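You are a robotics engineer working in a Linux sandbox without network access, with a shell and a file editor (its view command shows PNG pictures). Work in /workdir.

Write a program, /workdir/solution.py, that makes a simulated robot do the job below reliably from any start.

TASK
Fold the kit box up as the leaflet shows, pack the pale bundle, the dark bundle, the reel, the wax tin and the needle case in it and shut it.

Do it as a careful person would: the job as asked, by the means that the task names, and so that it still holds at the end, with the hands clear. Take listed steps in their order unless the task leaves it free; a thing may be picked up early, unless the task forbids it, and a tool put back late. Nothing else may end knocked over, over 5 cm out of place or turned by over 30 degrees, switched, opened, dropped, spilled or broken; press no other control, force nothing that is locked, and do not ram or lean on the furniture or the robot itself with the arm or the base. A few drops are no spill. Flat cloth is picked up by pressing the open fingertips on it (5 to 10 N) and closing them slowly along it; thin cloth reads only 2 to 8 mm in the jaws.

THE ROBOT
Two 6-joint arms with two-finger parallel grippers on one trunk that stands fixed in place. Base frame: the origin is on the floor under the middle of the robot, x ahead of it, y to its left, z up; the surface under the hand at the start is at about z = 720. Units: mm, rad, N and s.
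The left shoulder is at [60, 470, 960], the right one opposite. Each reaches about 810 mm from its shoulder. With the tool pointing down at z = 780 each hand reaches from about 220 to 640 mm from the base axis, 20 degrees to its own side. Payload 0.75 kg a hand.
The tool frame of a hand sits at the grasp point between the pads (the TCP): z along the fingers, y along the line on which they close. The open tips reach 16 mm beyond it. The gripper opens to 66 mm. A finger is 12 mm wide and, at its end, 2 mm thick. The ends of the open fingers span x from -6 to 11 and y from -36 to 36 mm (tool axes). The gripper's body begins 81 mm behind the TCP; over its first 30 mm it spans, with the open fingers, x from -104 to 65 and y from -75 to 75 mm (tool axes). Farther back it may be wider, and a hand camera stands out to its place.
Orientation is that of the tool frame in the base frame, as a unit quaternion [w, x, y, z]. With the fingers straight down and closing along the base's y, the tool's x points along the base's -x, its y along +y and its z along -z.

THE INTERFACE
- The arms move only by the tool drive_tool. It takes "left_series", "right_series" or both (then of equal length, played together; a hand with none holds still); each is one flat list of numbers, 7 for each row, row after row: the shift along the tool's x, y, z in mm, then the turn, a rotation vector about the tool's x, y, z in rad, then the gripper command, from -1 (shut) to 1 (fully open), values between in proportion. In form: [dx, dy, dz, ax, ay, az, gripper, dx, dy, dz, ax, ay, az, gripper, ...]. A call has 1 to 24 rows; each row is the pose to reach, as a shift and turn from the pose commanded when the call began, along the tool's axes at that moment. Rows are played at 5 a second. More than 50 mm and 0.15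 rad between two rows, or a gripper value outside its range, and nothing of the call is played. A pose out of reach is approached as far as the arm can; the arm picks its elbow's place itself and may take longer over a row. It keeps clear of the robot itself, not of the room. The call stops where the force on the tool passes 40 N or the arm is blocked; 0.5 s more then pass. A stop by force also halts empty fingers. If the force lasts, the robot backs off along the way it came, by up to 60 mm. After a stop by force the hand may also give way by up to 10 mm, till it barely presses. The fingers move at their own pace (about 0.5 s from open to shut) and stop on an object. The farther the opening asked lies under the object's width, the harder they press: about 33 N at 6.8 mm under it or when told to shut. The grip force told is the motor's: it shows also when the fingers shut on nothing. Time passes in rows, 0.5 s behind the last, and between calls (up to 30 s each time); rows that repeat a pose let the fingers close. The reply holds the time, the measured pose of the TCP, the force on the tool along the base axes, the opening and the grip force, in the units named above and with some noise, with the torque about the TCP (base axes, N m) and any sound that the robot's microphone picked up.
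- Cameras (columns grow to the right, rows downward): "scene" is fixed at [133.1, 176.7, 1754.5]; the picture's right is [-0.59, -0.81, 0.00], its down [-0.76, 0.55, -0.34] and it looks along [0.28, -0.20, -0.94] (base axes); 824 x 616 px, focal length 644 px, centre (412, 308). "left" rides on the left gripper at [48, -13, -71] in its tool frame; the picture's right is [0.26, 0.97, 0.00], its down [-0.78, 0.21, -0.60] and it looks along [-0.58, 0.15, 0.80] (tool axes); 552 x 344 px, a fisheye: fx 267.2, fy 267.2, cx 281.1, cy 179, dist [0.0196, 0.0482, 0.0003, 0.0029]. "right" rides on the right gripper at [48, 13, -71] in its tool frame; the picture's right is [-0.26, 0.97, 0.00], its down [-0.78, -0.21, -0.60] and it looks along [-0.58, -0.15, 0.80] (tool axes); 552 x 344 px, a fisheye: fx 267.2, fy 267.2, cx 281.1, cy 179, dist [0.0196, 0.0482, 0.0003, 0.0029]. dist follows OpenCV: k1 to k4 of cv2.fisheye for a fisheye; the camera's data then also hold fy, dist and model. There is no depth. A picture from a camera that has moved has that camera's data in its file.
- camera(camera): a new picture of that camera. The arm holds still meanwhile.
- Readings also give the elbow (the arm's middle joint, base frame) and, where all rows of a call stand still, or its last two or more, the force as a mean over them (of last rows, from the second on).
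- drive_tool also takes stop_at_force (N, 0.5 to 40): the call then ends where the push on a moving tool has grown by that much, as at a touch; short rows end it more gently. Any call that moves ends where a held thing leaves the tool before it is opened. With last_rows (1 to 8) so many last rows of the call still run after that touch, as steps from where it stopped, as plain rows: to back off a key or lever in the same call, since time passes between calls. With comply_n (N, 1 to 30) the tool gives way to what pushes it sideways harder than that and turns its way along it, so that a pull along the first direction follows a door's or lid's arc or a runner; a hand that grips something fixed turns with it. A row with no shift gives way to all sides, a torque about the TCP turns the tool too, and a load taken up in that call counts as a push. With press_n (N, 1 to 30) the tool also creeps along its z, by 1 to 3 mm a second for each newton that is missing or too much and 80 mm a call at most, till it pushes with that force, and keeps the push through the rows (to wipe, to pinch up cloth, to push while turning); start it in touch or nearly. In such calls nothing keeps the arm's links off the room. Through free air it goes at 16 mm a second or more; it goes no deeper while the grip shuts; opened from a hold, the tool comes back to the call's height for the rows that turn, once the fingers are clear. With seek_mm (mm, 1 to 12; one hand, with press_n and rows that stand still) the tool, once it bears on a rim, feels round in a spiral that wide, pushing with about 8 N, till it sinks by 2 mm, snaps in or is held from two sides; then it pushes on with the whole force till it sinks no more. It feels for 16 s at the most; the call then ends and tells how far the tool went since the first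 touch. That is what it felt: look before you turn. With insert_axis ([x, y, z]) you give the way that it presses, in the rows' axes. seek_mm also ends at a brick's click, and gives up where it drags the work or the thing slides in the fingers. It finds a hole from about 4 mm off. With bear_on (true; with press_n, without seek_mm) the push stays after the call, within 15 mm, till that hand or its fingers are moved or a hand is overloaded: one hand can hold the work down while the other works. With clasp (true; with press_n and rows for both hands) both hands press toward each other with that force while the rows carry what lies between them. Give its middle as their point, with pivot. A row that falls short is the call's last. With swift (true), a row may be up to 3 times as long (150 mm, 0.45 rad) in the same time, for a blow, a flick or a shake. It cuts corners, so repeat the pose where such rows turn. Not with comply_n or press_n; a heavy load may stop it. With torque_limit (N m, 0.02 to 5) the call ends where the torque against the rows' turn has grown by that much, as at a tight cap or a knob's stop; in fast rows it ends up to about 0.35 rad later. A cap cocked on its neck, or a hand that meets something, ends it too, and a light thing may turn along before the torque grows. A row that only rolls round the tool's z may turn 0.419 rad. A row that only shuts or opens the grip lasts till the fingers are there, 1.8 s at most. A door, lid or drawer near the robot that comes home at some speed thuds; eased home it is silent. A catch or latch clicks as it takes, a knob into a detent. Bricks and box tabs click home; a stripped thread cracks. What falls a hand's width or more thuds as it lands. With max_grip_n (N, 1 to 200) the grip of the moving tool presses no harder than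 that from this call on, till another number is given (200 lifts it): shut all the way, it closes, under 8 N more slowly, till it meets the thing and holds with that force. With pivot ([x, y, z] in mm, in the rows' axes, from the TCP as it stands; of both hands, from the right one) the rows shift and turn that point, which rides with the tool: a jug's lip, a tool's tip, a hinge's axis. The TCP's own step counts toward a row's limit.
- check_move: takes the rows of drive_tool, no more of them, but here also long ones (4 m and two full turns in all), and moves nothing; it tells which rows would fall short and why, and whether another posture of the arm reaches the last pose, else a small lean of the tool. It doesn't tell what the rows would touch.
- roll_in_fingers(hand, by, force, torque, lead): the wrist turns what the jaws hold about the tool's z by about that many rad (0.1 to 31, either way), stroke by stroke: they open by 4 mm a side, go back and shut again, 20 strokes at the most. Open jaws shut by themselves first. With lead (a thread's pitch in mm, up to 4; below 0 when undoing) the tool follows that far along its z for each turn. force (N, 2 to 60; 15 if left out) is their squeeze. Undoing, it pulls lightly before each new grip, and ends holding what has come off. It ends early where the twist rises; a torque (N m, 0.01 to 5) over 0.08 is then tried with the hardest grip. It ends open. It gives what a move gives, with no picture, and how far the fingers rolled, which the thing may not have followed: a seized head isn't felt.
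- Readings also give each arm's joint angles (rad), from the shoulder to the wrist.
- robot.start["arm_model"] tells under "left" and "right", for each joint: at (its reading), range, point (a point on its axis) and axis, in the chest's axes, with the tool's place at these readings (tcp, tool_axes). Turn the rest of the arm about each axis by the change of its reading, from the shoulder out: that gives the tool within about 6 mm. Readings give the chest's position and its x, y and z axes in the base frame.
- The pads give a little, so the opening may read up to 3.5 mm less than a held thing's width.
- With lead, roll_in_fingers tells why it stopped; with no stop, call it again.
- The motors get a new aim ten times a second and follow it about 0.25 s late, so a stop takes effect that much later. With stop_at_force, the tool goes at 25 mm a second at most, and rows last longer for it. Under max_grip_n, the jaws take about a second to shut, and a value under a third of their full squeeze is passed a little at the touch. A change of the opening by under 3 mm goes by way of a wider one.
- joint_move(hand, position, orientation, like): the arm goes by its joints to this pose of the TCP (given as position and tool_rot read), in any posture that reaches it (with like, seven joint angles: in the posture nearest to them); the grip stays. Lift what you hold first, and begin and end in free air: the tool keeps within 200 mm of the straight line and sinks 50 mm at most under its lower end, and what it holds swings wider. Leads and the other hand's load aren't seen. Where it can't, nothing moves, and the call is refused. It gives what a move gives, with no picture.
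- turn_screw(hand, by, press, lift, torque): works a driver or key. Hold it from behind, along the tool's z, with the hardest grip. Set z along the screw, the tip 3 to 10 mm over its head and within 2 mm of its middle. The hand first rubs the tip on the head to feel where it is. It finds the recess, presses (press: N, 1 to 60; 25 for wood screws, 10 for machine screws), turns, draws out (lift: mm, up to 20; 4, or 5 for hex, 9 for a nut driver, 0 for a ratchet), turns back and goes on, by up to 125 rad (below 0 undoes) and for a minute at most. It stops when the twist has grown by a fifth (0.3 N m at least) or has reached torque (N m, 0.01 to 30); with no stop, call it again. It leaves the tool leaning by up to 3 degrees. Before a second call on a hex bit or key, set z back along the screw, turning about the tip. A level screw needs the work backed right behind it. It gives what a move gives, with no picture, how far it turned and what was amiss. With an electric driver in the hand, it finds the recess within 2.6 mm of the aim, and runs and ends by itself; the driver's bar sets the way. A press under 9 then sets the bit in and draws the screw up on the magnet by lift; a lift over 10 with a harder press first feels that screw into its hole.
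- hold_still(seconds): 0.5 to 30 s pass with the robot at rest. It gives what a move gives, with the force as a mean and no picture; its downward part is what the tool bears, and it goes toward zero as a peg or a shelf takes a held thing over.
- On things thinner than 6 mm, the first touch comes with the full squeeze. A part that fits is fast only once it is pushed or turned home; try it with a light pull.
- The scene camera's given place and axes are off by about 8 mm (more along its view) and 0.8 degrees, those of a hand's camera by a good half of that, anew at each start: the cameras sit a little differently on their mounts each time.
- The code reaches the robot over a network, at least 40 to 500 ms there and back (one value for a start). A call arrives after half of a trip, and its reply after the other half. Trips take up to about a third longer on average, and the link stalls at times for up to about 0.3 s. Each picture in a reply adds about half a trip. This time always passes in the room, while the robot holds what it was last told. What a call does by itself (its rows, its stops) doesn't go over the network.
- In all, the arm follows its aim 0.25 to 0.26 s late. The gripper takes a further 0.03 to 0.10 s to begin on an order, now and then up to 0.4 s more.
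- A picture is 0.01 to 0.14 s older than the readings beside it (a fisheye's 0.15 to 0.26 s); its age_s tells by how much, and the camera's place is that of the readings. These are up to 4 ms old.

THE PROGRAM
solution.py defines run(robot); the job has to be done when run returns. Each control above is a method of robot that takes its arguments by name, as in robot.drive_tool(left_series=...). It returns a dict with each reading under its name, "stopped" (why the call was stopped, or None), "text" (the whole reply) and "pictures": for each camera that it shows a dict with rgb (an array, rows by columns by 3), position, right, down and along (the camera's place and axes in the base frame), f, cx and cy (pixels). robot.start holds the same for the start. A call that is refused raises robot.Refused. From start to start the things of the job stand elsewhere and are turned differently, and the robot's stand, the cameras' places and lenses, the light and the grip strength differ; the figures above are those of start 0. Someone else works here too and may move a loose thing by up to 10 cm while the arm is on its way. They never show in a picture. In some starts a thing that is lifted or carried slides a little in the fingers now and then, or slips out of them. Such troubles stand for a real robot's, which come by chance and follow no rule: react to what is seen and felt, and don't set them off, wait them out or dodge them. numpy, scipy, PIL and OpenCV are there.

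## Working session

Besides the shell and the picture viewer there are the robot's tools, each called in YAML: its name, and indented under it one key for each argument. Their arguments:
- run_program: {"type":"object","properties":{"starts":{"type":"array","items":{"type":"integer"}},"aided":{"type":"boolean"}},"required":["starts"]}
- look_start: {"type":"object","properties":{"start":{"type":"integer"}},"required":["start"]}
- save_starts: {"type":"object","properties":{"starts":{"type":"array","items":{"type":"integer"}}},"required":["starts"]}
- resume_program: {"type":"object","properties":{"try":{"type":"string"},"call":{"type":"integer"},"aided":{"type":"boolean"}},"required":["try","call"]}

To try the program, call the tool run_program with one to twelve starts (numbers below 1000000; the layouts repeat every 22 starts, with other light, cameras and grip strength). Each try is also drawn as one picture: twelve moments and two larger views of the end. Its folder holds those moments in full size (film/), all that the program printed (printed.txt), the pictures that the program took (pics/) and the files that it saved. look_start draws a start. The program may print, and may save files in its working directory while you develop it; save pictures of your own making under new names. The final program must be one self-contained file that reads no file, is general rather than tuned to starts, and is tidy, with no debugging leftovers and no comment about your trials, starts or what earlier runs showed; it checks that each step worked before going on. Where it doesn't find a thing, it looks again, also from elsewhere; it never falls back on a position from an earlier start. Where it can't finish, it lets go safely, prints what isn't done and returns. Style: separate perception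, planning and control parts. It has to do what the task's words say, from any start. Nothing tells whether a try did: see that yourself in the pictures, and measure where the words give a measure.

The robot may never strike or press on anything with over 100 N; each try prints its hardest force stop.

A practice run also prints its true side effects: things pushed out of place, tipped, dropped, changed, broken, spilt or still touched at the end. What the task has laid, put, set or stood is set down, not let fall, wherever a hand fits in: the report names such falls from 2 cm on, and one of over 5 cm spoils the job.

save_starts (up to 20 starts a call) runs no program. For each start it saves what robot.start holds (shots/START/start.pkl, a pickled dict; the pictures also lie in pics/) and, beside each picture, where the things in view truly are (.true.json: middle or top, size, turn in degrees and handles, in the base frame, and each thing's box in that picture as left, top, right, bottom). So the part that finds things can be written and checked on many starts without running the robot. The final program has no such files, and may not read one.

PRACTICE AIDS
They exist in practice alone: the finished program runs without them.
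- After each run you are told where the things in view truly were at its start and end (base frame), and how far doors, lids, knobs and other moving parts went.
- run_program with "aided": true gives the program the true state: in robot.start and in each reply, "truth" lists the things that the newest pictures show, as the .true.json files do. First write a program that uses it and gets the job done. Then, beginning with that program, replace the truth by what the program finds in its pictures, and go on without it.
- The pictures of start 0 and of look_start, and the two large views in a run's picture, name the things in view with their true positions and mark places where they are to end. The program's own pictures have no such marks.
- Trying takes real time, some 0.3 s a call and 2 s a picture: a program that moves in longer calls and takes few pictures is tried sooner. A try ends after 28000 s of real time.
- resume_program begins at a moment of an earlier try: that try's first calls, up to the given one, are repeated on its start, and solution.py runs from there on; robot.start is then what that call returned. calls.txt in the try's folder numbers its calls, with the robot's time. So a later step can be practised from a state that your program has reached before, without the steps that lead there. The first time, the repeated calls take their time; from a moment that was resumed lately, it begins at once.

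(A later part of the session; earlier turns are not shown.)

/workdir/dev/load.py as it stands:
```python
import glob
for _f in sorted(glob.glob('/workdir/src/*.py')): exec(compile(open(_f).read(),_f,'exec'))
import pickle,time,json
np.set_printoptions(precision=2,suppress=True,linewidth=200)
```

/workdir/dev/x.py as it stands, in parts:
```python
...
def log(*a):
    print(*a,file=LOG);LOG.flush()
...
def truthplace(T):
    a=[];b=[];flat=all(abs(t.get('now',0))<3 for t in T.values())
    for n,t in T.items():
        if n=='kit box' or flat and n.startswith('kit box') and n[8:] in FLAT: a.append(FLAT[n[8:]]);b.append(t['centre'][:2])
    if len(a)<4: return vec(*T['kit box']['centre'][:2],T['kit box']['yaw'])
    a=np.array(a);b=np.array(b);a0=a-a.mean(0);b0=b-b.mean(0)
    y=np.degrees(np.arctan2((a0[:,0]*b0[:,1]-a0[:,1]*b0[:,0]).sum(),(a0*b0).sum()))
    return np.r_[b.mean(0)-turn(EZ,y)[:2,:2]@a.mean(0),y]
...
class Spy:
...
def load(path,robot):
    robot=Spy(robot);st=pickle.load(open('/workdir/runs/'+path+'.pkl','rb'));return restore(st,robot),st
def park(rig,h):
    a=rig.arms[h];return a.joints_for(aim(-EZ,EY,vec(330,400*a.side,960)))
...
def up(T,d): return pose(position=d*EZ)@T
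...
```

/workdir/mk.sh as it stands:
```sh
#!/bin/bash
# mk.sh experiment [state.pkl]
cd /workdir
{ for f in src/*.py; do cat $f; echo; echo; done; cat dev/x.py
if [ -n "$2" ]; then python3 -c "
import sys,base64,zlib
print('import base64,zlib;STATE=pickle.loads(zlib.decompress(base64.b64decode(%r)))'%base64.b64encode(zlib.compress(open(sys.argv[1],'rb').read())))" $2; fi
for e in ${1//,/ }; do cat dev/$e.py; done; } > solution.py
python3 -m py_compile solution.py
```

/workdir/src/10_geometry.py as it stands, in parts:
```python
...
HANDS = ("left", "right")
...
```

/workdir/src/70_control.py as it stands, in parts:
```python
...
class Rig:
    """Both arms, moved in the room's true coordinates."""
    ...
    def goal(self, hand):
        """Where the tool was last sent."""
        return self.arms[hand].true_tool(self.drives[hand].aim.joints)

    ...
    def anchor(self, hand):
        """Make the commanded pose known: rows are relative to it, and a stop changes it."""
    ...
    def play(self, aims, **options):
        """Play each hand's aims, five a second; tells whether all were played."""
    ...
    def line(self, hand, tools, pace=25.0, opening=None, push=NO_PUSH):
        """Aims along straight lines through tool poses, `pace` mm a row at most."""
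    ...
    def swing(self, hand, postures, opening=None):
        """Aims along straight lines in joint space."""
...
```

```bash
cd /workdir; cat src/40_vision.py dev/e5.py dev/e8.py dev/e10.py dev/tile.py dev/off.py; cat runs/017_start15/log.txt | head -70
```

```text
# ======================================================================================
# Perception: pictures and edges
# ======================================================================================

Edges = namedtuple("Edges", "points seen normals owners")


class View:
    """A picture, its lens and the planes in which edges are sought."""

    def __init__(self, camera, picture):
        self.camera, self.lens, self.reported = camera, picture, camera_pose(picture)
        self.rgb = picture["rgb"].astype(np.float32)
        red, green, blue = cv2.split(cv2.GaussianBlur(self.rgb, (0, 0), 0.8))
        self.light, self.warmth = red + green + blue, red - blue
        self.tint = self.warmth / (self.light + 30)

    def project(self, eye, points):
        """Pixels of points in the room, seen from the camera pose `eye`."""
        lens, local = self.lens, (points - eye[:3, 3]) @ eye[:3, :3]
        if lens.get("model") == "fisheye":
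            radius = np.hypot(local[..., 0], local[..., 1]) + 1e-9
            angle = np.minimum(np.arctan2(radius, local[..., 2]), 1.5)
            scale = self._fisheye(angle) / radius
        else:
            scale = 1 / np.maximum(local[..., 2], 1)
        return local[..., :2] * scale[..., None] * (lens["f"], lens.get("fy", lens["f"])) + (lens["cx"], lens["cy"])

    def _fisheye(self, angle):
        return angle * np.polyval([*self.lens["dist"][::-1], 1], angle ** 2)

    def shows(self, pixels, border=4):
        size = np.array(self.light.shape[::-1])
        return ((pixels >= border) & (pixels < size - border)).all(-1)

    @staticmethod
    def sample(plane, pixels):
        grid = pixels.astype(np.float32).reshape(len(pixels), -1, 2)
        values = cv2.remap(plane, grid, None, cv2.INTER_LINEAR, borderMode=cv2.BORDER_REPLICATE)
        return values.reshape(pixels.shape[:-1] + plane.shape[2:])

    def across(self, eye, points, tangents, outward):
        """Pixels of edge points and the unit directions, in the picture, that lead outward across the edges."""
        pixels = self.project(eye, points)
        along = unit(self.project(eye, points + tangents) - pixels)
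        normals = along[:, ::-1] * (1, -1)
        return pixels, normals * np.sign(((self.project(eye, points + outward) - pixels) * normals).sum(1))[:, None]

    def misfit(self, eye, edges, points=None):
        """Pixel misfit of matched edges, and its change per unit twist of the points."""
        points = edges.points if points is None else points
        pixels = self.project(eye, points)
        slope = np.stack([((self.project(eye, points + step) - pixels) * edges.normals).sum(1) for step in np.eye(3)], 1)
        return ((edges.seen - pixels) * edges.normals).sum(1), np.c_[slope, np.cross(points, slope)]


def strongest_step(steps, allowed, offsets, least):
    """Offset of the strongest allowed step in each row (nearer ones are preferred), and whether there is one."""
    score = np.where(allowed, steps * (1 - 0.3 * (offsets / offsets[-1]) ** 2), 0)
    rows, best = np.arange(len(score)), np.clip(score.argmax(1), 1, len(offsets) - 2)
    before, peak, after = (steps[rows, best + k] for k in (-1, 0, 1))
    shift = np.clip((before - after) / np.minimum(2 * (before - 2 * peak + after), -1e-3), -0.5, 0.5)
    return offsets[best] + shift * (offsets[1] - offsets[0]), score[rows, best] > least


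def card_rim(view, eye, box):
    """The card's visible edges: points, tangents, outward directions, owning panels, and which stand against the room."""
    frames, origin = box.frames(), eye[:3, 3]
    parts = [(carry(frame, RIMS[name][0]), RIMS[name][1] @ frame[:3, :3].T,
              np.tile(frame[:3, 2], (len(RIMS[name][0]), 1)), np.full(len(RIMS[name][0]), index))
             for index, (name, frame) in enumerate(frames.items())]
    points, normals, faces, owners = (np.concatenate(column) for column in zip(*parts))
    tangents = np.cross(faces, normals)
    outward = unit(np.cross(points - origin, tangents))
    outward *= np.sign((outward * normals).sum(1))[:, None]
    distance = np.linalg.norm(points - origin, axis=1)
    seen = box.first_hit(origin, points - 0.5 * normals, frames) > distance - 4
    points = points + faces * np.sign((faces * outward).sum(1))[:, None] * THICK / 2
    seen &= view.shows(view.project(eye, points)) & ((points - origin) @ eye[:3, 2] > 20)
    free = np.isinf(box.first_hit(origin, points + outward * (distance * 4 / view.lens["f"])[:, None], frames))
    return tuple(column[seen] for column in (points, tangents, outward, owners, free))


def match_outline(view, eye, box, window):
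    """Match the card's outline against the room to steps from card colour to a cooler one."""
    points, tangents, outward, owners, free = card_rim(view, eye, box)
    points, tangents, outward, owners = points[free], tangents[free], outward[free], owners[free]
    if not len(points):
        return Edges(points, points[:, :2], points[:, :2], owners)
    pixels, normals = view.across(eye, points, tangents, outward)
    offsets = np.arange(-window - 4, window + 4.1, 0.5)
    line = pixels[:, None] + offsets[:, None] * normals[:, None]
    warmth, tint, light = (view.sample(plane, line) for plane in (view.warmth, view.tint, view.light))
    inner, outer = np.s_[:, :-16], np.s_[:, 16:]
    allowed = ((tint[inner] > 0.11) & (tint[inner] - tint[outer] > 0.1) & (tint[outer] < 0.1)
               & (light[outer] > 0.33 * light[inner]) & view.shows(line[outer], 1) & view.shows(line[inner], 1))
    offset, found = strongest_step(warmth[:, 6:-10] - warmth[:, 10:-6], allowed, offsets[8:-8], 8)
    return Edges(*(column[found] for column in (points, pixels + normals * offset[:, None], normals, owners)))


def robust_step(misfit, slopes, scale, offset, spread):
    """Least-squares step that discounts misfits beyond `scale` pixels; `offset` and `spread` give the prior."""
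    step, prior = np.zeros(len(spread)), np.diag(1 / np.asarray(spread, float) ** 2)
    for widen in (3, 2, 1.4, 1, 1):
        weights = 1 / (1 + ((misfit - slopes @ step) / (scale * widen)) ** 2) ** 2 / max(scale, 1) ** 2
        step = np.linalg.solve(slopes.T @ (slopes * weights[:, None]) + prior,
                               slopes.T @ (weights * misfit) - prior @ offset)
    return step


def align_view(view, eye, box, windows):
    """Move the camera pose `eye` till the card's outline fits the picture; gives the edges that fit."""
    moved = np.zeros(6)
    for window in windows:
        now = eye @ nudge(moved)
        edges = match_outline(view, now, box, window)
        misfit, slopes = view.misfit(now, edges)
        moved += robust_step(misfit, -slopes @ twists(now), window / 4, moved, vec(8, 8, 8, 2.5, 2.5, 2.5))
    good = abs(view.misfit(eye @ nudge(moved), edges)[0]) < 1.5
    return Edges(*(column[good] for column in edges))


def _finger_edges():
    """Points, tangents and outward directions of the open fingertips' outlines, in the tool frame."""
    rows = []
    for s in SIGNS:
        near, far = TIP + vec(4.75, s * OPEN / 2, 0), TIP + vec(-4.75, s * OPEN / 2, 0)
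        lines = ((far, EX, (1.5, 8), -s * EY),
                 (far + 0.15 * s * EY, vec(-0.363, 0.1 * s, -1), (2, 22), -EX),
                 (near + 3.97 * s * EY, vec(0.202, 0.442 * s, -1), (2, 14), EX))
        rows += [(start + along * t, unit(along), outward)
                 for start, along, span, outward in lines for t in np.linspace(*span, 8)]
    return tuple(np.array(column) for column in zip(*rows))


FINGER_EDGES = _finger_edges()


def match_fingers(views, mount):
    """Match the dark fingertips, which stand still in all of a hand's pictures, against what passes behind them."""
    view, (points, tangents, outward) = views[0], FINGER_EDGES
    plane = cv2.GaussianBlur(np.percentile([v.rgb[..., 0] for v in views], 70, axis=0).astype(np.float32), (0, 0), 0.7)
    shift = np.zeros(3)
    for window in (24, 16, 10, 6, 3, 3):
        eye = pose(position=shift) @ mount
        pixels, normals = view.across(eye, points, tangents, outward)
        offsets = np.arange(-window - 1, window + 1.1, 0.5)
        light = view.sample(plane, pixels[:, None] + offsets[:, None] * normals[:, None])
        offset, found = strongest_step(light[:, 4:] - light[:, :-4], True, offsets[2:-2], 12)
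        edges = Edges(points[found], (pixels + normals * offset[:, None])[found], normals[found], found[found])
        misfit, slopes = view.misfit(eye, edges)
        shift += robust_step(misfit, -slopes[:, :3], window / 4, shift, vec(5, 5, 5))
    return edges


# ======================================================================================
# Perception: calibration against the flat card
# ======================================================================================

class Calibration:
    """Finds the errors of both arms and of the scene camera from pictures of the flat card."""

    WIDE, NARROW = (30, 30, 20, 20, 12, 12, 8, 5, 3, 3), (8, 5, 3, 3)

    def __init__(self, cameras, box):
        self.cameras, self.box = cameras, box
        self.views, self.edges, self.fingers = [], [], {}
        sizes = np.cumsum([3] + [len(camera.errors) for camera in cameras.values()])
        self.columns = {name: slice(a, b) for name, a, b in zip(cameras, sizes, sizes[1:])}

    def add(self, view):
        self.views.append(view)
        self.edges.append(self._match(view, self.WIDE))
        self._adjust()

    def finish(self):
        """Refine everything together; gives for each camera how many of its pictures fit well."""
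        for hand in HANDS:
            views = [view for view in self.views if view.camera == hand]
            self.fingers[hand] = views[0], match_fingers(views, self.cameras[hand].true_mount())
        for _ in range(2):
            self._adjust()
            self.edges = [self._match(view, self.NARROW) for view in self.views]
        self._adjust()
        good = dict.fromkeys(self.cameras, 0)
        for view, edges in zip(self.views, self.edges):
            good[view.camera] += (abs(self._misfit(view, edges)[0]) < 1.2).sum() > max(30, 0.7 * len(edges.points))
        return good

    def _match(self, view, windows):
        edges = align_view(view, self.cameras[view.camera].true_camera(view.reported)[0], self.box, windows)
        return edges._replace(points=carry(inverse(on_table(self.box.place)), edges.points))

    def _misfit(self, view, edges):
        eye, motions = self.cameras[view.camera].true_camera(view.reported)
        card = on_table(self.box.place)
        misfit, slopes = view.misfit(eye, edges, carry(card, edges.points))
        block = np.zeros((len(misfit), self.columns["scene"].stop))
        block[:, :3] = slopes @ twists(pose(position=card[:3, 3]))[:, [0, 1, 5]]
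        block[:, self.columns[view.camera]] = -slopes @ motions
        return misfit, block

    def _finger_misfit(self, hand):
        (view, edges), mount = self.fingers[hand], self.cameras[hand].true_mount()
        misfit, slopes = view.misfit(mount, edges)
        block = np.zeros((len(misfit), self.columns["scene"].stop))
        block[:, self.columns[hand]][:, 12:] = -slopes @ np.c_[np.eye(6)[:, :3], twists(mount)[:, 3:]]
        return misfit, block

    def _adjust(self):
        spread = np.concatenate([(100, 100, 30)] + [3 * camera.SPREAD for camera in self.cameras.values()])
        for scale in (20, 6, 2, 1):
            rows = [self._misfit(view, edges) for view, edges in zip(self.views, self.edges)]
            rows += [self._finger_misfit(hand) for hand in self.fingers] * 3
            errors = np.concatenate([np.zeros(3)] + [camera.errors for camera in self.cameras.values()])
            step = robust_step(*(np.concatenate(column) for column in zip(*rows)), scale, errors, spread)
            self.box.place += step[:3]
            for name, camera in self.cameras.items():
                camera.errors += step[self.columns[name]]


def park(rig,h):
    a=rig.arms[h];return a.joints_for(aim(-EZ,EY,vec(330,400*a.side,960)))
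def run(robot):
    robot=Spy(robot);rig=Rig(robot)
    log(os.path.exists('/workdir/src/10_geometry.py'),os.getcwd())
    for h in HANDS: rig.anchor(h)
    rig.play({h:rig.swing(h,[park(rig,h)]) for h in HANDS})
    T=truth(rig,'start');box=Box(truthplace(T));t0=box.place.copy()
    cal=Calibration({**rig.arms,'scene':SceneCamera()},box);cal.add(rig.view)
    for h in HANDS:
        for q in calibration_postures(rig.arms[h],box,rig.joints(h)):
            rows=rig.swing(h,[q]);rig.play({h:rows+rows[-1:]*2})
            log(h,len(rows),'short',np.degrees(q-rig.joints(h)).round(2).tolist(),rig.drives[h].sense,rig.lag(h));rig.drives[h].learn(rig.joints(h),.3)
            cal.add(rig.look(h))
        rig.play({h:rig.swing(h,[park(rig,h)])});rig.settle(h);show(rig,h,'settled');log(np.degrees(rig.drives[h].trim).round(2).tolist())
    log(cal.finish(),box.place,t0,[cal._finger_misfit(h)[0].std().round(2) for h in HANDS])
    for h in HANDS: log(rig.arms[h].errors)
    save('cal',rig,place=box.place,true_place=t0,scene=cal.cameras['scene'].errors)
def run(robot):
    rig,st=load('009_start15/cal',robot);box=Box(st['place']);F=on_table(box.place);B=lambda *p:carry(F,vec(*p));D=lambda *d:F[:3,:3]@vec(*d)
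    h='right';d=10;y=-20;b=25
    def tool(ang,gap=0,extra=0):
        I=B(-81.5+d,y,2.5);E=B(-81.5-(51.5+gap)*cosd(ang),y,51.5*sind(ang)-extra);c=unit(I-E);w=D(0,1,0);n=np.cross(w,c);n*=-np.sign(n[2])
        T=natural(rig,h,n*cosd(b)+w*sind(b),c,(I+E)/2)
        return pose(position=-n*4.75*sind(b))@T
    T=tool(0,4.5,.3);goto(rig,h,T,66);rig.move(h,up(T,8));rig.settle(h);show(rig,h,'hover',box)
    rig.move(h,T,pace=3,push=-4*EZ);rig.move(h,T,T,push=-18*EZ);show(rig,h,'down',box);truth(rig,'down',('right',))
    save('s0',rig,place=box.place)
    E=tool(0,0,.3)
    rig.play({h:[a._replace(opening=0) for a in rig.line(h,[E]*6,push=-18*EZ)]},max_grip_n=10);show(rig,h,'shut',box);log(rig.reply['right_finger_force']);truth(rig,'shut',('right',))
    for ang in(10,20,30,40,50):
        rig.move(h,tool(ang),pace=3,push=-12*EZ);show(rig,h,ang,box);log(np.degrees(rotation_vector(rig.tool(h)[:3,:3]@rig.goal(h)[:3,:3].T)),rig.reply['right_moment'],rig.reply['right_finger_force']);A=truth(rig,ang,('right',))
        if A['kit box left side']['now']<3: break
    rig.move(h,rig.goal(h),rig.goal(h),opening=66,push=-5*EZ);truth(rig,'open',('right',))
    rig.move(h,up(rig.goal(h),40));truth(rig,'free',('right','scene'))
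    save('s1',rig,place=box.place)
def run(robot):
    rig,st=load('016_start15/s1',robot);box=Box(st['place']);T=truth(rig,'',('right',));B,D=retrack(rig,box,CAL,T)
    rig.move('left',up(rig.goal('left'),60));rig.play({'left':rig.swing('left',[park(rig,'left')],66)})
    h='right';y=-10;b=22;rig.move(h,up(rig.goal(h),40))
    def tool(phi,o,d=4,z=2.5):
        I=B(-81.5+d,y,z);c=D(cosd(phi),0,-sind(phi));w=D(0,1,0);n=D(-sind(phi),0,-cosd(phi))
        return pose(position=-n*4.75*sind(b))@natural(rig,h,n*cosd(b)+w*sind(b),c,I-c*o/2)
    def grip(T,o,push,n=6,**k): rig.play({h:[a._replace(opening=o) for a in rig.line(h,[T]*n,push=push*EZ)]},**k)
    for k in range(3):
        th=T['kit box left side']['now']
        if th>48: break
        o=51.5*cosd(th)+4;G=tool(0,o+8,6)
        rig.move(h,up(G,10),opening=o+8);rig.settle(h);rig.move(h,G,pace=3,push=-12*EZ);show(rig,h,'down',box)
        grip(tool(0,o),0,-12,max_grip_n=15);show(rig,h,'shut',box);truth(rig,'shut',('right',))
        for phi in(15,30,40):
            rig.move(h,tool(phi,rig.width(h)+1),pace=4,push=-10*EZ);show(rig,h,phi,box);truth(rig,phi,('right',))
        rig.move(h,tool(15,rig.width(h)+1),pace=4,push=-10*EZ);grip(tool(10,66,10),66,-5,3);rig.move(h,up(tool(0,66),20));T=truth(rig,'release',('right',));B,D=retrack(rig,box,CAL,T)
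    save('s0',rig,place=box.place)
    def clamp(th,r=12,o=0):
        n=D(cosd(th),0,-sind(th));w=D(0,1,0)
        return natural(rig,h,n*cosd(b)+w*sind(b),D(sind(th),0,cosd(th)),B(-81.5,y,1.25)-n*r)
    rig.move(h,clamp(65),opening=50);grip(clamp(65),0,-2,max_grip_n=30);show(rig,h,'clamp',box);truth(rig,'clamp',('right',))
    for top,wait in((90,0),(90,15),(110,0),(130,0),(140,0)):
        rig.move(h,*[clamp(t) for t in(top-20,top-10,top)],pace=6,push=-4*EZ);show(rig,h,top,box);truth(rig,top,('right',))
        if wait: rig.robot.hold_still(seconds=wait)
        rig.move(h,clamp(top-12),clamp(top-25),pace=6,push=-2*EZ);grip(clamp(top-25),50,0,4);truth(rig,'release',('right',))
        if top<140: grip(clamp(top-25),0,-2)
    rig.robot.hold_still(seconds=20);truth(rig,'wait',('right','scene'))
    save('s1',rig,place=box.place)
import sys,cv2,numpy as np,glob,json,os
# tile.py run cols names...   (scene pictures are cropped round --c x,y)
a=sys.argv[1:];c=(400,0);half=260;S=1.0
while a[0].startswith('--'):
    k,v=a[0],a[1];a=a[2:]
    if k=='--c': c=tuple(map(float,v.split(',')))
    if k=='--h': half=float(v)
    if k=='--s': S=float(v)
run=glob.glob(f'/workdir/runs/{int(a[0]):03d}_*')[0];cols=int(a[1]);ims=[]
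fs=[]
for n in a[2:]:
    if n in('scene','left','right'): fs+=sorted(glob.glob(f'{run}/pics/*_{n}.png'))[1:]
    elif n=='all': fs+=sorted(glob.glob(f'{run}/pics/*.png'))[3:]
    elif '-' in n:
        lo,hi=map(int,n.split('-'));fs+=[f for f in sorted(glob.glob(f'{run}/pics/*.png')) if lo<=int(os.path.basename(f)[:3])<=hi]
    elif n.isdigit(): fs+=sorted(glob.glob(f'{run}/pics/{int(n):03d}_*.png'))
    else: fs+=sorted(glob.glob(f'{run}/{n}'))
for f in fs:
    im=cv2.imread(f)
    if f.endswith('scene.png'):
        p=json.load(open(f[:-3]+'json'))
        u,v=np.meshgrid(np.linspace(half,-half,int(552*S)),np.linspace(half,-half,int(344*S))*344/552)
        d=np.stack([c[0]+v,c[1]+u,0*u+740],-1)-p['position']
        m=np.stack([p['cx']+p['f']*(d@p['right'])/(d@p['along']),p['cy']+p['f']*(d@p['down'])/(d@p['along'])],-1).astype(np.float32)
        im=cv2.convertScaleAbs(cv2.remap(im,m[...,0],m[...,1],cv2.INTER_CUBIC),alpha=1.5)
    else: im=cv2.resize(im,(int(552*S),int(344*S)),interpolation=cv2.INTER_AREA if S<1 else cv2.INTER_CUBIC)
    cv2.putText(im,os.path.basename(f)[:-4],(4,14),0,.5,(0,255,255));ims.append(im)
while len(ims)%cols: ims.append(0*ims[0])
cv2.imwrite('/workdir/tmp/a.png',np.vstack([np.hstack(ims[i:i+cols]) for i in range(0,len(ims),cols)]))
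exec(open('/workdir/dev/load.py').read())
exec(open('/workdir/dev/x.py').read().replace("open('log.txt','w')","__import__('sys').stdout"))
import glob
def picture(f):
    p=json.load(open(f[:-3]+'json'));p['rgb']=cv2.imread(f)[...,::-1].copy();return p
class Dummy: count=0
def state(path):
    st=pickle.load(open('/workdir/runs/'+path+'.pkl','rb'));return restore(st,Dummy()),st
##  ([439.0, -21.0, 721.0], -8.0, 0) sL=21.2 beL=0.7 beR=1.4
down r p [-105.7  -12.5    4.4] lag [-0.2 -2.5  0.1] F [-4.  -5.  18.8] w 59.4
shut r p [-106.7  -11.8    4.2] lag [-3.2 -1.8 -0. ] F [-4.5 -6.1 17.5] w 52.4
## shut ([436.0, -15.0, 721.0], -8.0, 0) sL=19.6 beL=0.7
15 r p [-107.3  -10.6   10.3] lag [-4.4 -0.6 -0.8] F [-7.5 -9.3 15.9] w 45.9
## 15 ([437.0, -16.0, 721.0], -9.0, 0) sL=34.1 beL=0.7
30 r p [-103.    -8.4   16.3] lag [-6.   1.6  0.6] F [-11.1 -10.7  18.3] w 45.1
## 30 ([438.0, -15.0, 721.0], -10.0, 0) sL=49.7 beL=0.7 beR=1.2
40 r p [-99.8  -7.9  19.2] lag [-5.8  2.1  0.6] F [-11.1 -10.1  20.4] w 44.8
## 40 ([439.0, -14.0, 721.0], -10.0, 0) sL=59.2 beL=0.7 beR=1.2
## release ([444.0, -16.0, 721.0], -9.0, 0) sL=28.1 beL=0.7
down r p [-105.1  -12.     4.2] lag [-0.9 -2.  -0.1] F [ -8.  -10.4  17.7] w 56.3
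shut r p [-103.6  -10.3    4.5] lag [-1.3 -0.3  0.2] F [-0.9 -3.4 18. ] w 41.2
## shut ([444.0, -15.0, 721.0], -9.0, 0) sL=30.8 beL=0.7
15 r p [-101.7  -10.    10.1] lag [-4.3  0.   0.4] F [ -9.5 -10.4  18. ] w 40.9
## 15 ([444.0, -15.0, 721.0], -9.0, 0) sL=45.6 beL=0.7
30 r p [-98.5  -9.2  15. ] lag [-3.7  0.8  0.5] F [-9.7 -9.6 18. ] w 40.3
## 30 ([444.0, -15.0, 721.0], -9.0, 0) sL=61.0 beL=0.7 beR=1.2
40 r p [-95.3  -8.9  17.9] lag [-3.2  1.1  0.8] F [-5.3 -5.3 16.9] w 39.5
## 40 ([445.0, -15.0, 721.0], -9.0, 0) sL=71.8 beL=0.7 beR=1.2
## release ([448.0, -16.0, 722.0], -9.0, 0) sL=36.3 beL=0.7
down r p [-103.4  -12.6    4. ] lag [-1.2 -2.6 -0.3] F [ -5.6 -10.2  21.8] w 52.4
shut r p [-90.3 -11.8   4.4] lag [10.  -1.8  0.1] F [ 0.6 -1.9  7.9] w 11.8
## shut ([444.0, -16.0, 721.0], -9.0, 0) sL=75.4 beL=0.7 beR=1.1
15 r p [-86.5 -10.6   4.7] lag [-3.3 -0.6 -1.2] F [ -9.9 -10.4  16.6] w 2.8
## 15 ([443.0, -14.0, 721.0], -9.0, 0) sL=98.9 beL=0.7 beR=1.1
30 r p [-83.9  -8.5   4.5] lag [-5.7  1.5 -0.5] F [-10.8  -9.5  18.6] w 2.5
## 30 ([445.0, -12.0, 721.0], -9.0, 0) sL=113.3 beL=0.7 beR=1.1
40 r p [-82.6  -7.6   4.7] lag [-4.9  2.4 -0.3] F [-12.2 -10.5  19.2] w 2.8
## 40 ([446.0, -12.0, 721.0], -9.0, 0) sL=122.1 beL=0.7 beR=1.1
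## release ([457.0, -14.0, 722.0], -7.0, 0) sL=65.2 beL=0.7
saved s0 after call 204
clamp r p [-87.2  -9.   11.4] lag [-0.6  1.  -0.8] F [-1.3 -1.9  7.5] w 2.0
## clamp ([456.0, -14.0, 721.0], -7.0, 0) sL=64.4 beL=0.7
90 r p [-81.7  -9.6  12.7] lag [-0.2  0.4 -0.5] F [-5.8 -7.4  7.3] w 2.0
## 90 ([457.0, -14.0, 721.0], -6.0, 0) sL=89.1 beL=0.7 beR=1.0
## release ([458.0, -16.0, 722.0], -8.0, 0) sL=64.9 beL=0.7 beR=1.0
90 r p [-81.7 -10.1  12.3] lag [-0.2 -0.1 -0.9] F [-5.7 -7.3  7.3] w 2.2
## 90 ([457.0, -16.0, 721.0], -7.0, 0) sL=88.7 beL=0.7 beR=1.0
## release ([455.0, -17.0, 721.0], -8.0, 0) sL=64.6 beL=0.7 beR=1.0
110 r p [-77.4  -9.2  11.5] lag [-0.   0.8 -1.1] F [-7.7 -7.6  7.7] w 2.2
## 110 ([458.0, -16.0, 721.0], -7.0, 0) sL=108.7 beL=0.7 beR=1.0
## release ([456.0, -18.0, 722.0], -7.0, 0) sL=65.4 beL=0.7 beR=1.0
130 r p [-74.3  -8.6  10.6] lag [-0.5  1.4  0.1] F [-11.   -9.5  11.9] w 2.0
## 130 ([457.0, -15.0, 721.0], -7.0, 0) sL=129.1 beL=0.5 beR=1.0
## release ([461.0, -16.0, 721.0], -6.0, 0) sL=70.0 beR=1.0
   !! 233 drive_tool ['right hand out of reach, approached as far as the arm can: row 10 (row 10: joint 2 at its end (1 is at the shoulder); short by 4.0 mm and 0.07 rad)']
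140 r p [-73.2  -9.7  11.2] lag [0. 0. 0.] F [-11.2  -7.7   9. ] w 2.2
## 140 ([457.0, -16.0, 721.0], -7.0, 0) sL=131.4 sR=0.5 beR=0.9
## release ([465.0, -15.0, 721.0], -5.0, 0) sL=73.5 sR=0.5 beR=0.9
## wait ([465.0, -15.0, 721.0], -5.0, 0) sL=73.5 sR=0.5 beR=0.9
saved s1 after call 240
```

```bash
cd /workdir; ls shots/15 shots/15/pics; python3 -c "
import json
for t in json.load(open('shots/15/pics/000_scene.true.json')): print(t)
" | cut -c1-420
```

```text
shots/15:
pics
start.pkl

shots/15/pics:
000_left.json
000_left.png
000_left.true.json
000_right.json
000_right.png
000_right.true.json
000_scene.json
000_scene.png
000_scene.true.json
time_s
things
```

View /workdir/start0/pics/000_scene.png

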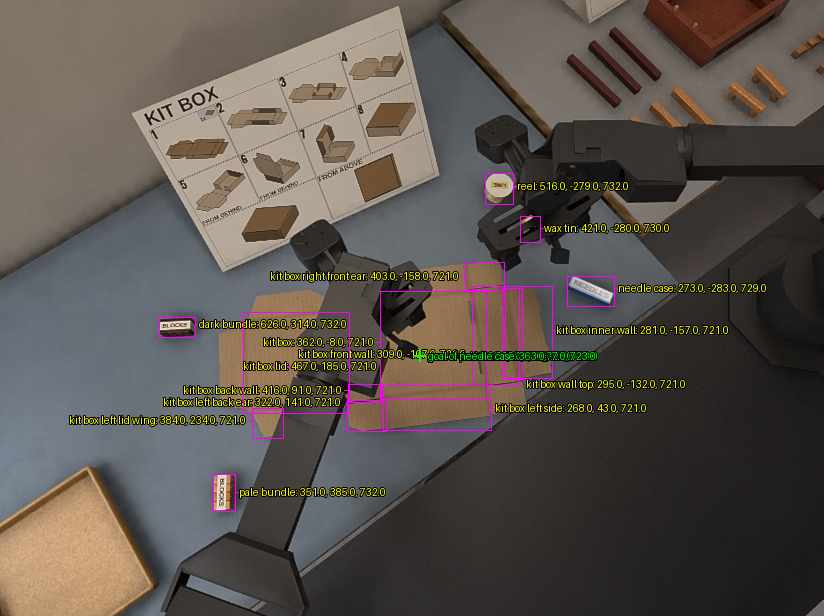

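```bash
cd /workdir; python3 -c "
import json
for t in json.load(open('shots/15/pics/000_scene.true.json'))['things']: print(t)
" | cut -c1-420; ls runs/017_start15 runs/009_start15; cat runs/017_start15/printed.txt | head
```

```text
{'name': 'kit box', 'centre': [423.0, -22.0, 721.0], 'size': [163.0, 173.0, 3.0], 'yaw': -12.0, 'tilt': 0, 'foot_top_z': [720.0, 723.0], 'box': [324, 281, 462, 414]}
{'name': 'pale bundle', 'centre': [467.0, 399.0, 732.0], 'size': [25.0, 51.0, 25.0], 'yaw': -169.0, 'tilt': 0, 'foot_top_z': [720.0, 745.0], 'box': [131, 462, 171, 499]}
{'name': 'kit box inside', 'top': [423.0, -20.0, 723.0], 'size': [136.0, 136.0], 'yaw': -12.0}
{'name': 'dark bundle', 'centre': [532.0, 443.0, 732.0], 'size': [25.0, 51.0, 25.0], 'yaw': -21.0, 'tilt': 0, 'foot_top_z': [720.0, 745.0], 'box': [84, 450, 125, 475]}
{'name': 'reel', 'centre': [463.0, -301.0, 732.0], 'size': [48.0, 48.0, 24.0], 'yaw': -7.0, 'tilt': 0, 'foot_top_z': [720.0, 744.0]}
{'name': 'wax tin', 'centre': [310.0, -220.0, 730.0], 'size': [46.0, 46.0, 21.0], 'yaw': 170.0, 'tilt': 0, 'foot_top_z': [720.0, 741.0], 'box': [517, 314, 547, 344]}
{'name': 'needle case', 'centre': [333.0, -311.0, 729.0], 'size': [75.0, 22.0, 18.0], 'yaw': -82.0, 'tilt': 0, 'foot_top_z': [720.0, 738.0], 'box': [545, 267, 586, 307]}
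{'name': 'kit box wall top', 'centre': [393.0, -160.0, 721.0], 'moves': 'turns', 'axis': [-0.98, 0.21, 0.0], 'pivot': [394.0, -157.0, 721.0], 'now': -0.0, 'shut_open': [90.0, 0.0], 'box': [460, 291, 494, 355]}
{'name': 'kit box inner wall', 'centre': [388.0, -188.0, 721.0], 'handles': [[384.0, -205.0, 721.0]], 'moves': 'turns', 'axis': [-0.98, 0.21, 0.0], 'pivot': [393.0, -163.0, 721.0], 'now': -0.0, 'shut_open': [90.0, 0.0], 'box': [466, 260, 520, 353]}
{'name': 'kit box front wall', 'centre': [399.0, -132.0, 721.0], 'moves': 'turns', 'axis': [-0.98, 0.21, 0.0], 'pivot': [405.0, -107.0, 721.0], 'now': -0.0, 'shut_open': [90.0, 0.0], 'box': [421, 273, 491, 370]}
{'name': 'kit box left front ear', 'centre': [295.0, -110.0, 721.0], 'handles': [[300.0, -134.0, 721.0]], 'moves': 'turns', 'axis': [-0.98, 0.21, 0.0], 'pivot': [300.0, -81.0, 721.0], 'now': -0.0, 'shut_open': [90.0, 0.0], 'box': [461, 357, 504, 398]}
{'name': 'kit box right front ear', 'centre': [504.0, -154.0, 721.0], 'handles': [[495.0, -176.0, 721.0]], 'moves': 'turns', 'axis': [-0.98, 0.21, 0.0], 'pivot': [511.0, -126.0, 721.0], 'now': -0.0, 'shut_open': [90.0, 0.0], 'box': [407, 248, 444, 280]}
{'name': 'kit box left lid wing', 'centre': [374.0, 216.0, 721.0], 'handles': [[362.0, 231.0, 721.0]], 'moves': 'turns', 'axis': [0.21, 0.98, 0.0], 'pivot': [393.0, 209.0, 721.0], 'now': 0.0, 'shut_open': [90.0, 0.0], 'box': [268, 426, 330, 477]}
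{'name': 'kit box left back ear', 'centre': [341.0, 110.0, 721.0], 'handles': [[356.0, 129.0, 721.0]], 'moves': 'turns', 'axis': [0.98, -0.21, 0.0], 'pivot': [335.0, 82.0, 721.0], 'now': 0.0, 'shut_open': [90.0, 0.0], 'box': [332, 415, 377, 452]}
{'name': 'kit box lid', 'centre': [468.0, 192.0, 721.0], 'moves': 'turns', 'axis': [0.98, -0.21, 0.0], 'pivot': [451.0, 113.0, 721.0], 'now': 0.0, 'shut_open': [90.0, 0.0], 'box': [201, 337, 333, 453]}
{'name': 'kit box back wall', 'centre': [446.0, 88.0, 721.0], 'moves': 'turns', 'axis': [0.98, -0.21, 0.0], 'pivot': [441.0, 63.0, 721.0], 'now': -0.0, 'shut_open': [90.0, 0.0], 'box': [295, 323, 363, 427]}
runs/009_start15:
cal.pkl
calls.txt
film
film.png
log.txt
pics
printed.txt
solution.py

runs/017_start15:
calls.txt
film
film.png
log.txt
pics
printed.txt
s0.pkl
s1.pkl
solution.py
```

```bash
cd /workdir; cat dev/e9.py; cat runs/016_start15/log.txt | head -40; python3 - <<'E'
exec(open('dev/off.py').read())
for s in range(22):
    T={t['name']:t for c in('scene','left','right') for t in json.load(open(f'shots/{s}/pics/000_{c}.true.json'))['things']} if (json:=__import__('json')) else 0
    print(s,truthplace(T).round(),[(n[0],*map(int,T[n]['centre'][:2])) for n in('pale bundle','dark bundle','reel','wax tin','needle case') if n in T])
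E
cat > dev/p1.py <<'E'
def run(robot):
    t=time.time();robot=Spy(robot);rig=Rig(robot)
    for h in HANDS: rig.anchor(h)
    for k in range(4):
        rig.play({h:rig.swing(h,[park(rig,h)]) for h in HANDS})
        rig.play({h:rig.line(h,[up(rig.goal(h),-100)],pace=4) for h in HANDS})
    log(t,time.time(),rig.reply['time'],os.popen('date').read())
E
./mk.sh p1
```

```text
def run(robot):
    rig,st=load('015_start15/s1',robot);box=Box(st['place']);B,D=retrack(rig,box,CAL,truth(rig,'',('right',)))
    h='right';at=TIP-33*EY
    def tool(r,ang,a=25,b=28,y=-55):
        return natural(rig,h,D(np.tan(np.radians(a)),np.tan(np.radians(b)),-1),D(cosd(a),0,sind(a)),B(-81.5-r*cosd(ang),y,r*sind(ang)+1.25),at)
    T=seat(tool(58,0,20,10),66,TABLE+.7);p=pad(T,66,D(1,0,0));goto(rig,h,T,66);rig.move(h,up(T,8))
    hold=seat(natural(rig,'left',D(.2,-.65,-1),D(1,0,0),B(0,68,0)),0,TABLE+THICK)
    goto(rig,'left',hold,0);rig.move('left',up(hold,8));rig.settle('left')
    rig.move('left',hold,pace=4,push=-3*EZ);rig.move('left',hold,hold,hold,push=-20*EZ);show(rig,'left','press',box)
    rig.settle(h);rig.move(h,T,pace=3,push=NO_PUSH);show(rig,h,'down',box,p);log('gap',gaps(rig))
    rig.move(h,seat(tool(44,0,20,10),66,TABLE+.7),pace=3,push=1*D(1,0,0));show(rig,h,'under',box,p);truth(rig,'under',('right',))
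    ang=0
    for top in(40,70,95,115,135):
        while ang<top:
            ang=min(top,ang+15);rig.move(h,tool(42,ang,20,10+min(ang,60)/4),pace=4,push=2*D(sind(ang),0,cosd(ang)))
        show(rig,h,ang,box,p);log('gap',gaps(rig));truth(rig,ang,('right',))
        ang=max(top-45,5);rig.move(h,tool(44,(ang+top)/2,20,25),tool(44,ang,20,10+min(ang,60)/4),pace=4);truth(rig,'release',('right',))
    rig.robot.hold_still(seconds=20);truth(rig,'wait',('right','scene'))
    save('s1',rig,place=box.place)
##  ([429.0, -20.0, 721.0], -12.0, 0) sL=6.2
goto right [1.17, 0.76, 1.53, -0.49, 0.66, 0.13] 0.36
goto left [-0.64, 0.93, 1.32, -0.85, 0.63, -1.45] 0.31
press l p [ 1.  68.   5.5] lag [1.  0.  0.1] F [-4.2  3.1 22.7] w 0.0
down r p [-138.1  -56.7    1.8] lag [ 1.3 -1.6 -0.1] F [-3.4 -7.1  4. ] w 66.1
gap 97
under r p [-129.2  -56.     1.5] lag [-3.7 -0.8 -0.6] F [-5.2 -5.3  4.6] w 66.1
## under ([430.0, -21.0, 721.0], -12.0, 0) sL=6.7
40 r p [-123.6  -54.6   24.3] lag [-9.9  1.  -4. ] F [  0.6  12.  -10.6] w 66.1
gap 124
## 40 ([431.0, -22.0, 725.0], -12.0, 2) back=2.4 sL=25.7 beL=0.7 beR=2.3
## release ([432.0, -22.0, 721.0], -12.0, 0) sL=9.0 beL=0.7 beR=1.4
70 r p [-102.4  -57.3   36.9] lag [-6.5 -1.7 -3.9] F [-3.1  2.2 -6.5] w 66.1
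gap 122
## 70 ([439.0, -20.0, 721.0], -8.0, 0) sL=48.8 beL=0.7 beR=1.4
## release ([439.0, -20.0, 721.0], -8.0, 0) sL=21.3 beL=0.7 beR=1.4
95 r p [-70.  -59.2  43.4] lag [ 7.8 -4.5  0.3] F [-4.6 -5.8  3.9] w 66.1
gap 118
## 95 ([439.0, -20.0, 721.0], -8.0, 0) sL=21.3 beL=0.7 beR=1.4
## release ([439.0, -20.0, 721.0], -8.0, 0) sL=21.2 beL=0.7 beR=1.4
115 r p [-57.6 -60.2  38.2] lag [ 6.2 -5.5 -1.1] F [-4.8 -6.8  4.1] w 66.1
gap 116
## 115 ([439.0, -20.0, 721.0], -8.0, 0) sL=21.2 beL=0.7 beR=1.4
## release ([439.0, -20.0, 721.0], -8.0, 0) sL=21.2 beL=0.7 beR=1.4
135 r p [-47.6 -60.4  29. ] lag [ 4.2 -5.7 -2. ] F [-5.5 -5.8  4.3] w 66.1
gap 106
## 135 ([439.0, -20.0, 721.0], -8.0, 0) sL=21.2 beL=0.7 beR=1.4
## release ([439.0, -21.0, 721.0], -8.0, 0) sL=21.2 beL=0.7 beR=1.4
## wait ([439.0, -21.0, 721.0], -8.0, 0) sL=21.2 beL=0.7 beR=1.4
saved s1 after call 152
0 [362.  -8. -29.] [('p', 351, 385), ('d', 626, 314), ('r', 516, -279), ('w', 421, -280), ('n', 273, -283)]
1 [451.  12.  11.] [('p', 573, 304), ('d', 318, 384), ('r', 598, -308), ('w', 469, -248), ('n', 255, -249)]
2 [466.   5.  14.] [('p', 586, 388), ('d', 398, 317), ('r', 643, -360), ('w', 414, -312), ('n', 548, -272)]
3 [433. -83.  22.] [('p', 619, 282), ('d', 509, 382), ('r', 548, -314), ('w', 424, -406), ('n', 599, -400)]
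4 [ 476. -142.   18.] [('p', 536, 361), ('d', 561, 293), ('r', 427, -455), ('w', 617, -456), ('n', 324, -326)]
5 [475. -52.  24.] [('p', 389, 328), ('d', 582, 304), ('r', 395, -303), ('w', 578, -300), ('n', 624, -420)]
6 [446.  14.  -1.] [('p', 539, 468), ('d', 367, 518), ('r', 308, -202), ('w', 625, -162), ('n', 397, -245)]
7 [447. -69.   5.] [('p', 726, 309), ('d', 612, 300), ('r', 710, -340), ('w', 363, -347), ('n', 579, -380)]
8 [409.  28.  28.] [('p', 406, 515), ('d', 456, 402), ('r', 312, -204), ('w', 556, -225), ('n', 424, -249)]
9 [ 353. -118.   -9.] [('p', 599, 337), ('d', 566, 121), ('r', 579, -467), ('w', 577, -384), ('n', 416, -492)]
10 [454. -10.  22.] [('p', 590, 184), ('d', 572, 327), ('r', 695, -396), ('w', 375, -395), ('n', 537, -303)]
11 [ 384. -204.   15.] [('p', 672, 260), ('d', 674, 152), ('r', 601, -469), ('w', 552, -379), ('n', 485, -468)]
12 [459. -46.  -7.] [('p', 339, 330), ('d', 512, 343), ('r', 617, -240), ('w', 440, -348), ('n', 711, -336)]
13 [479. -29.  11.] [('p', 573, 300), ('d', 463, 393), ('r', 625, -388), ('w', 649, -262), ('n', 340, -301)]
14 [382.  19. -12.] [('p', 553, 502), ('d', 305, 445), ('r', 526, -275), ('w', 336, -232), ('n', 420, -246)]
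15 [423. -22. -12.] [('p', 467, 399), ('d', 532, 443), ('r', 463, -301), ('w', 310, -220), ('n', 333, -311)]
16 [ 454. -115.   17.] [('p', 310, 391), ('d', 574, 374), ('r', 307, -324), ('w', 498, -309), ('n', 385, -348)]
17 [417. -19. 147.] [('p', 469, 228), ('d', 461, 298), ('r', 475, -337), ('w', 694, -339), ('n', 584, -345)]
18 [ 465. -100.   -3.] [('p', 586, 299), ('d', 437, 289), ('r', 645, -357), ('w', 450, -421), ('n', 368, -326)]
19 [ 460. -165.   15.] [('p', 346, 221), ('d', 506, 198), ('r', 749, -333), ('w', 444, -417), ('n', 310, -334)]
20 [ 424. -121.   26.] [('p', 628, 285), ('d', 485, 248), ('r', 401, -381), ('w', 292, -435), ('n', 386, -477)]
21 [377. -32. -33.] [('p', 453, 420), ('d', 671, 232), ('r', 603, -393), ('w', 327, -293), ('n', 267, -392)]
```

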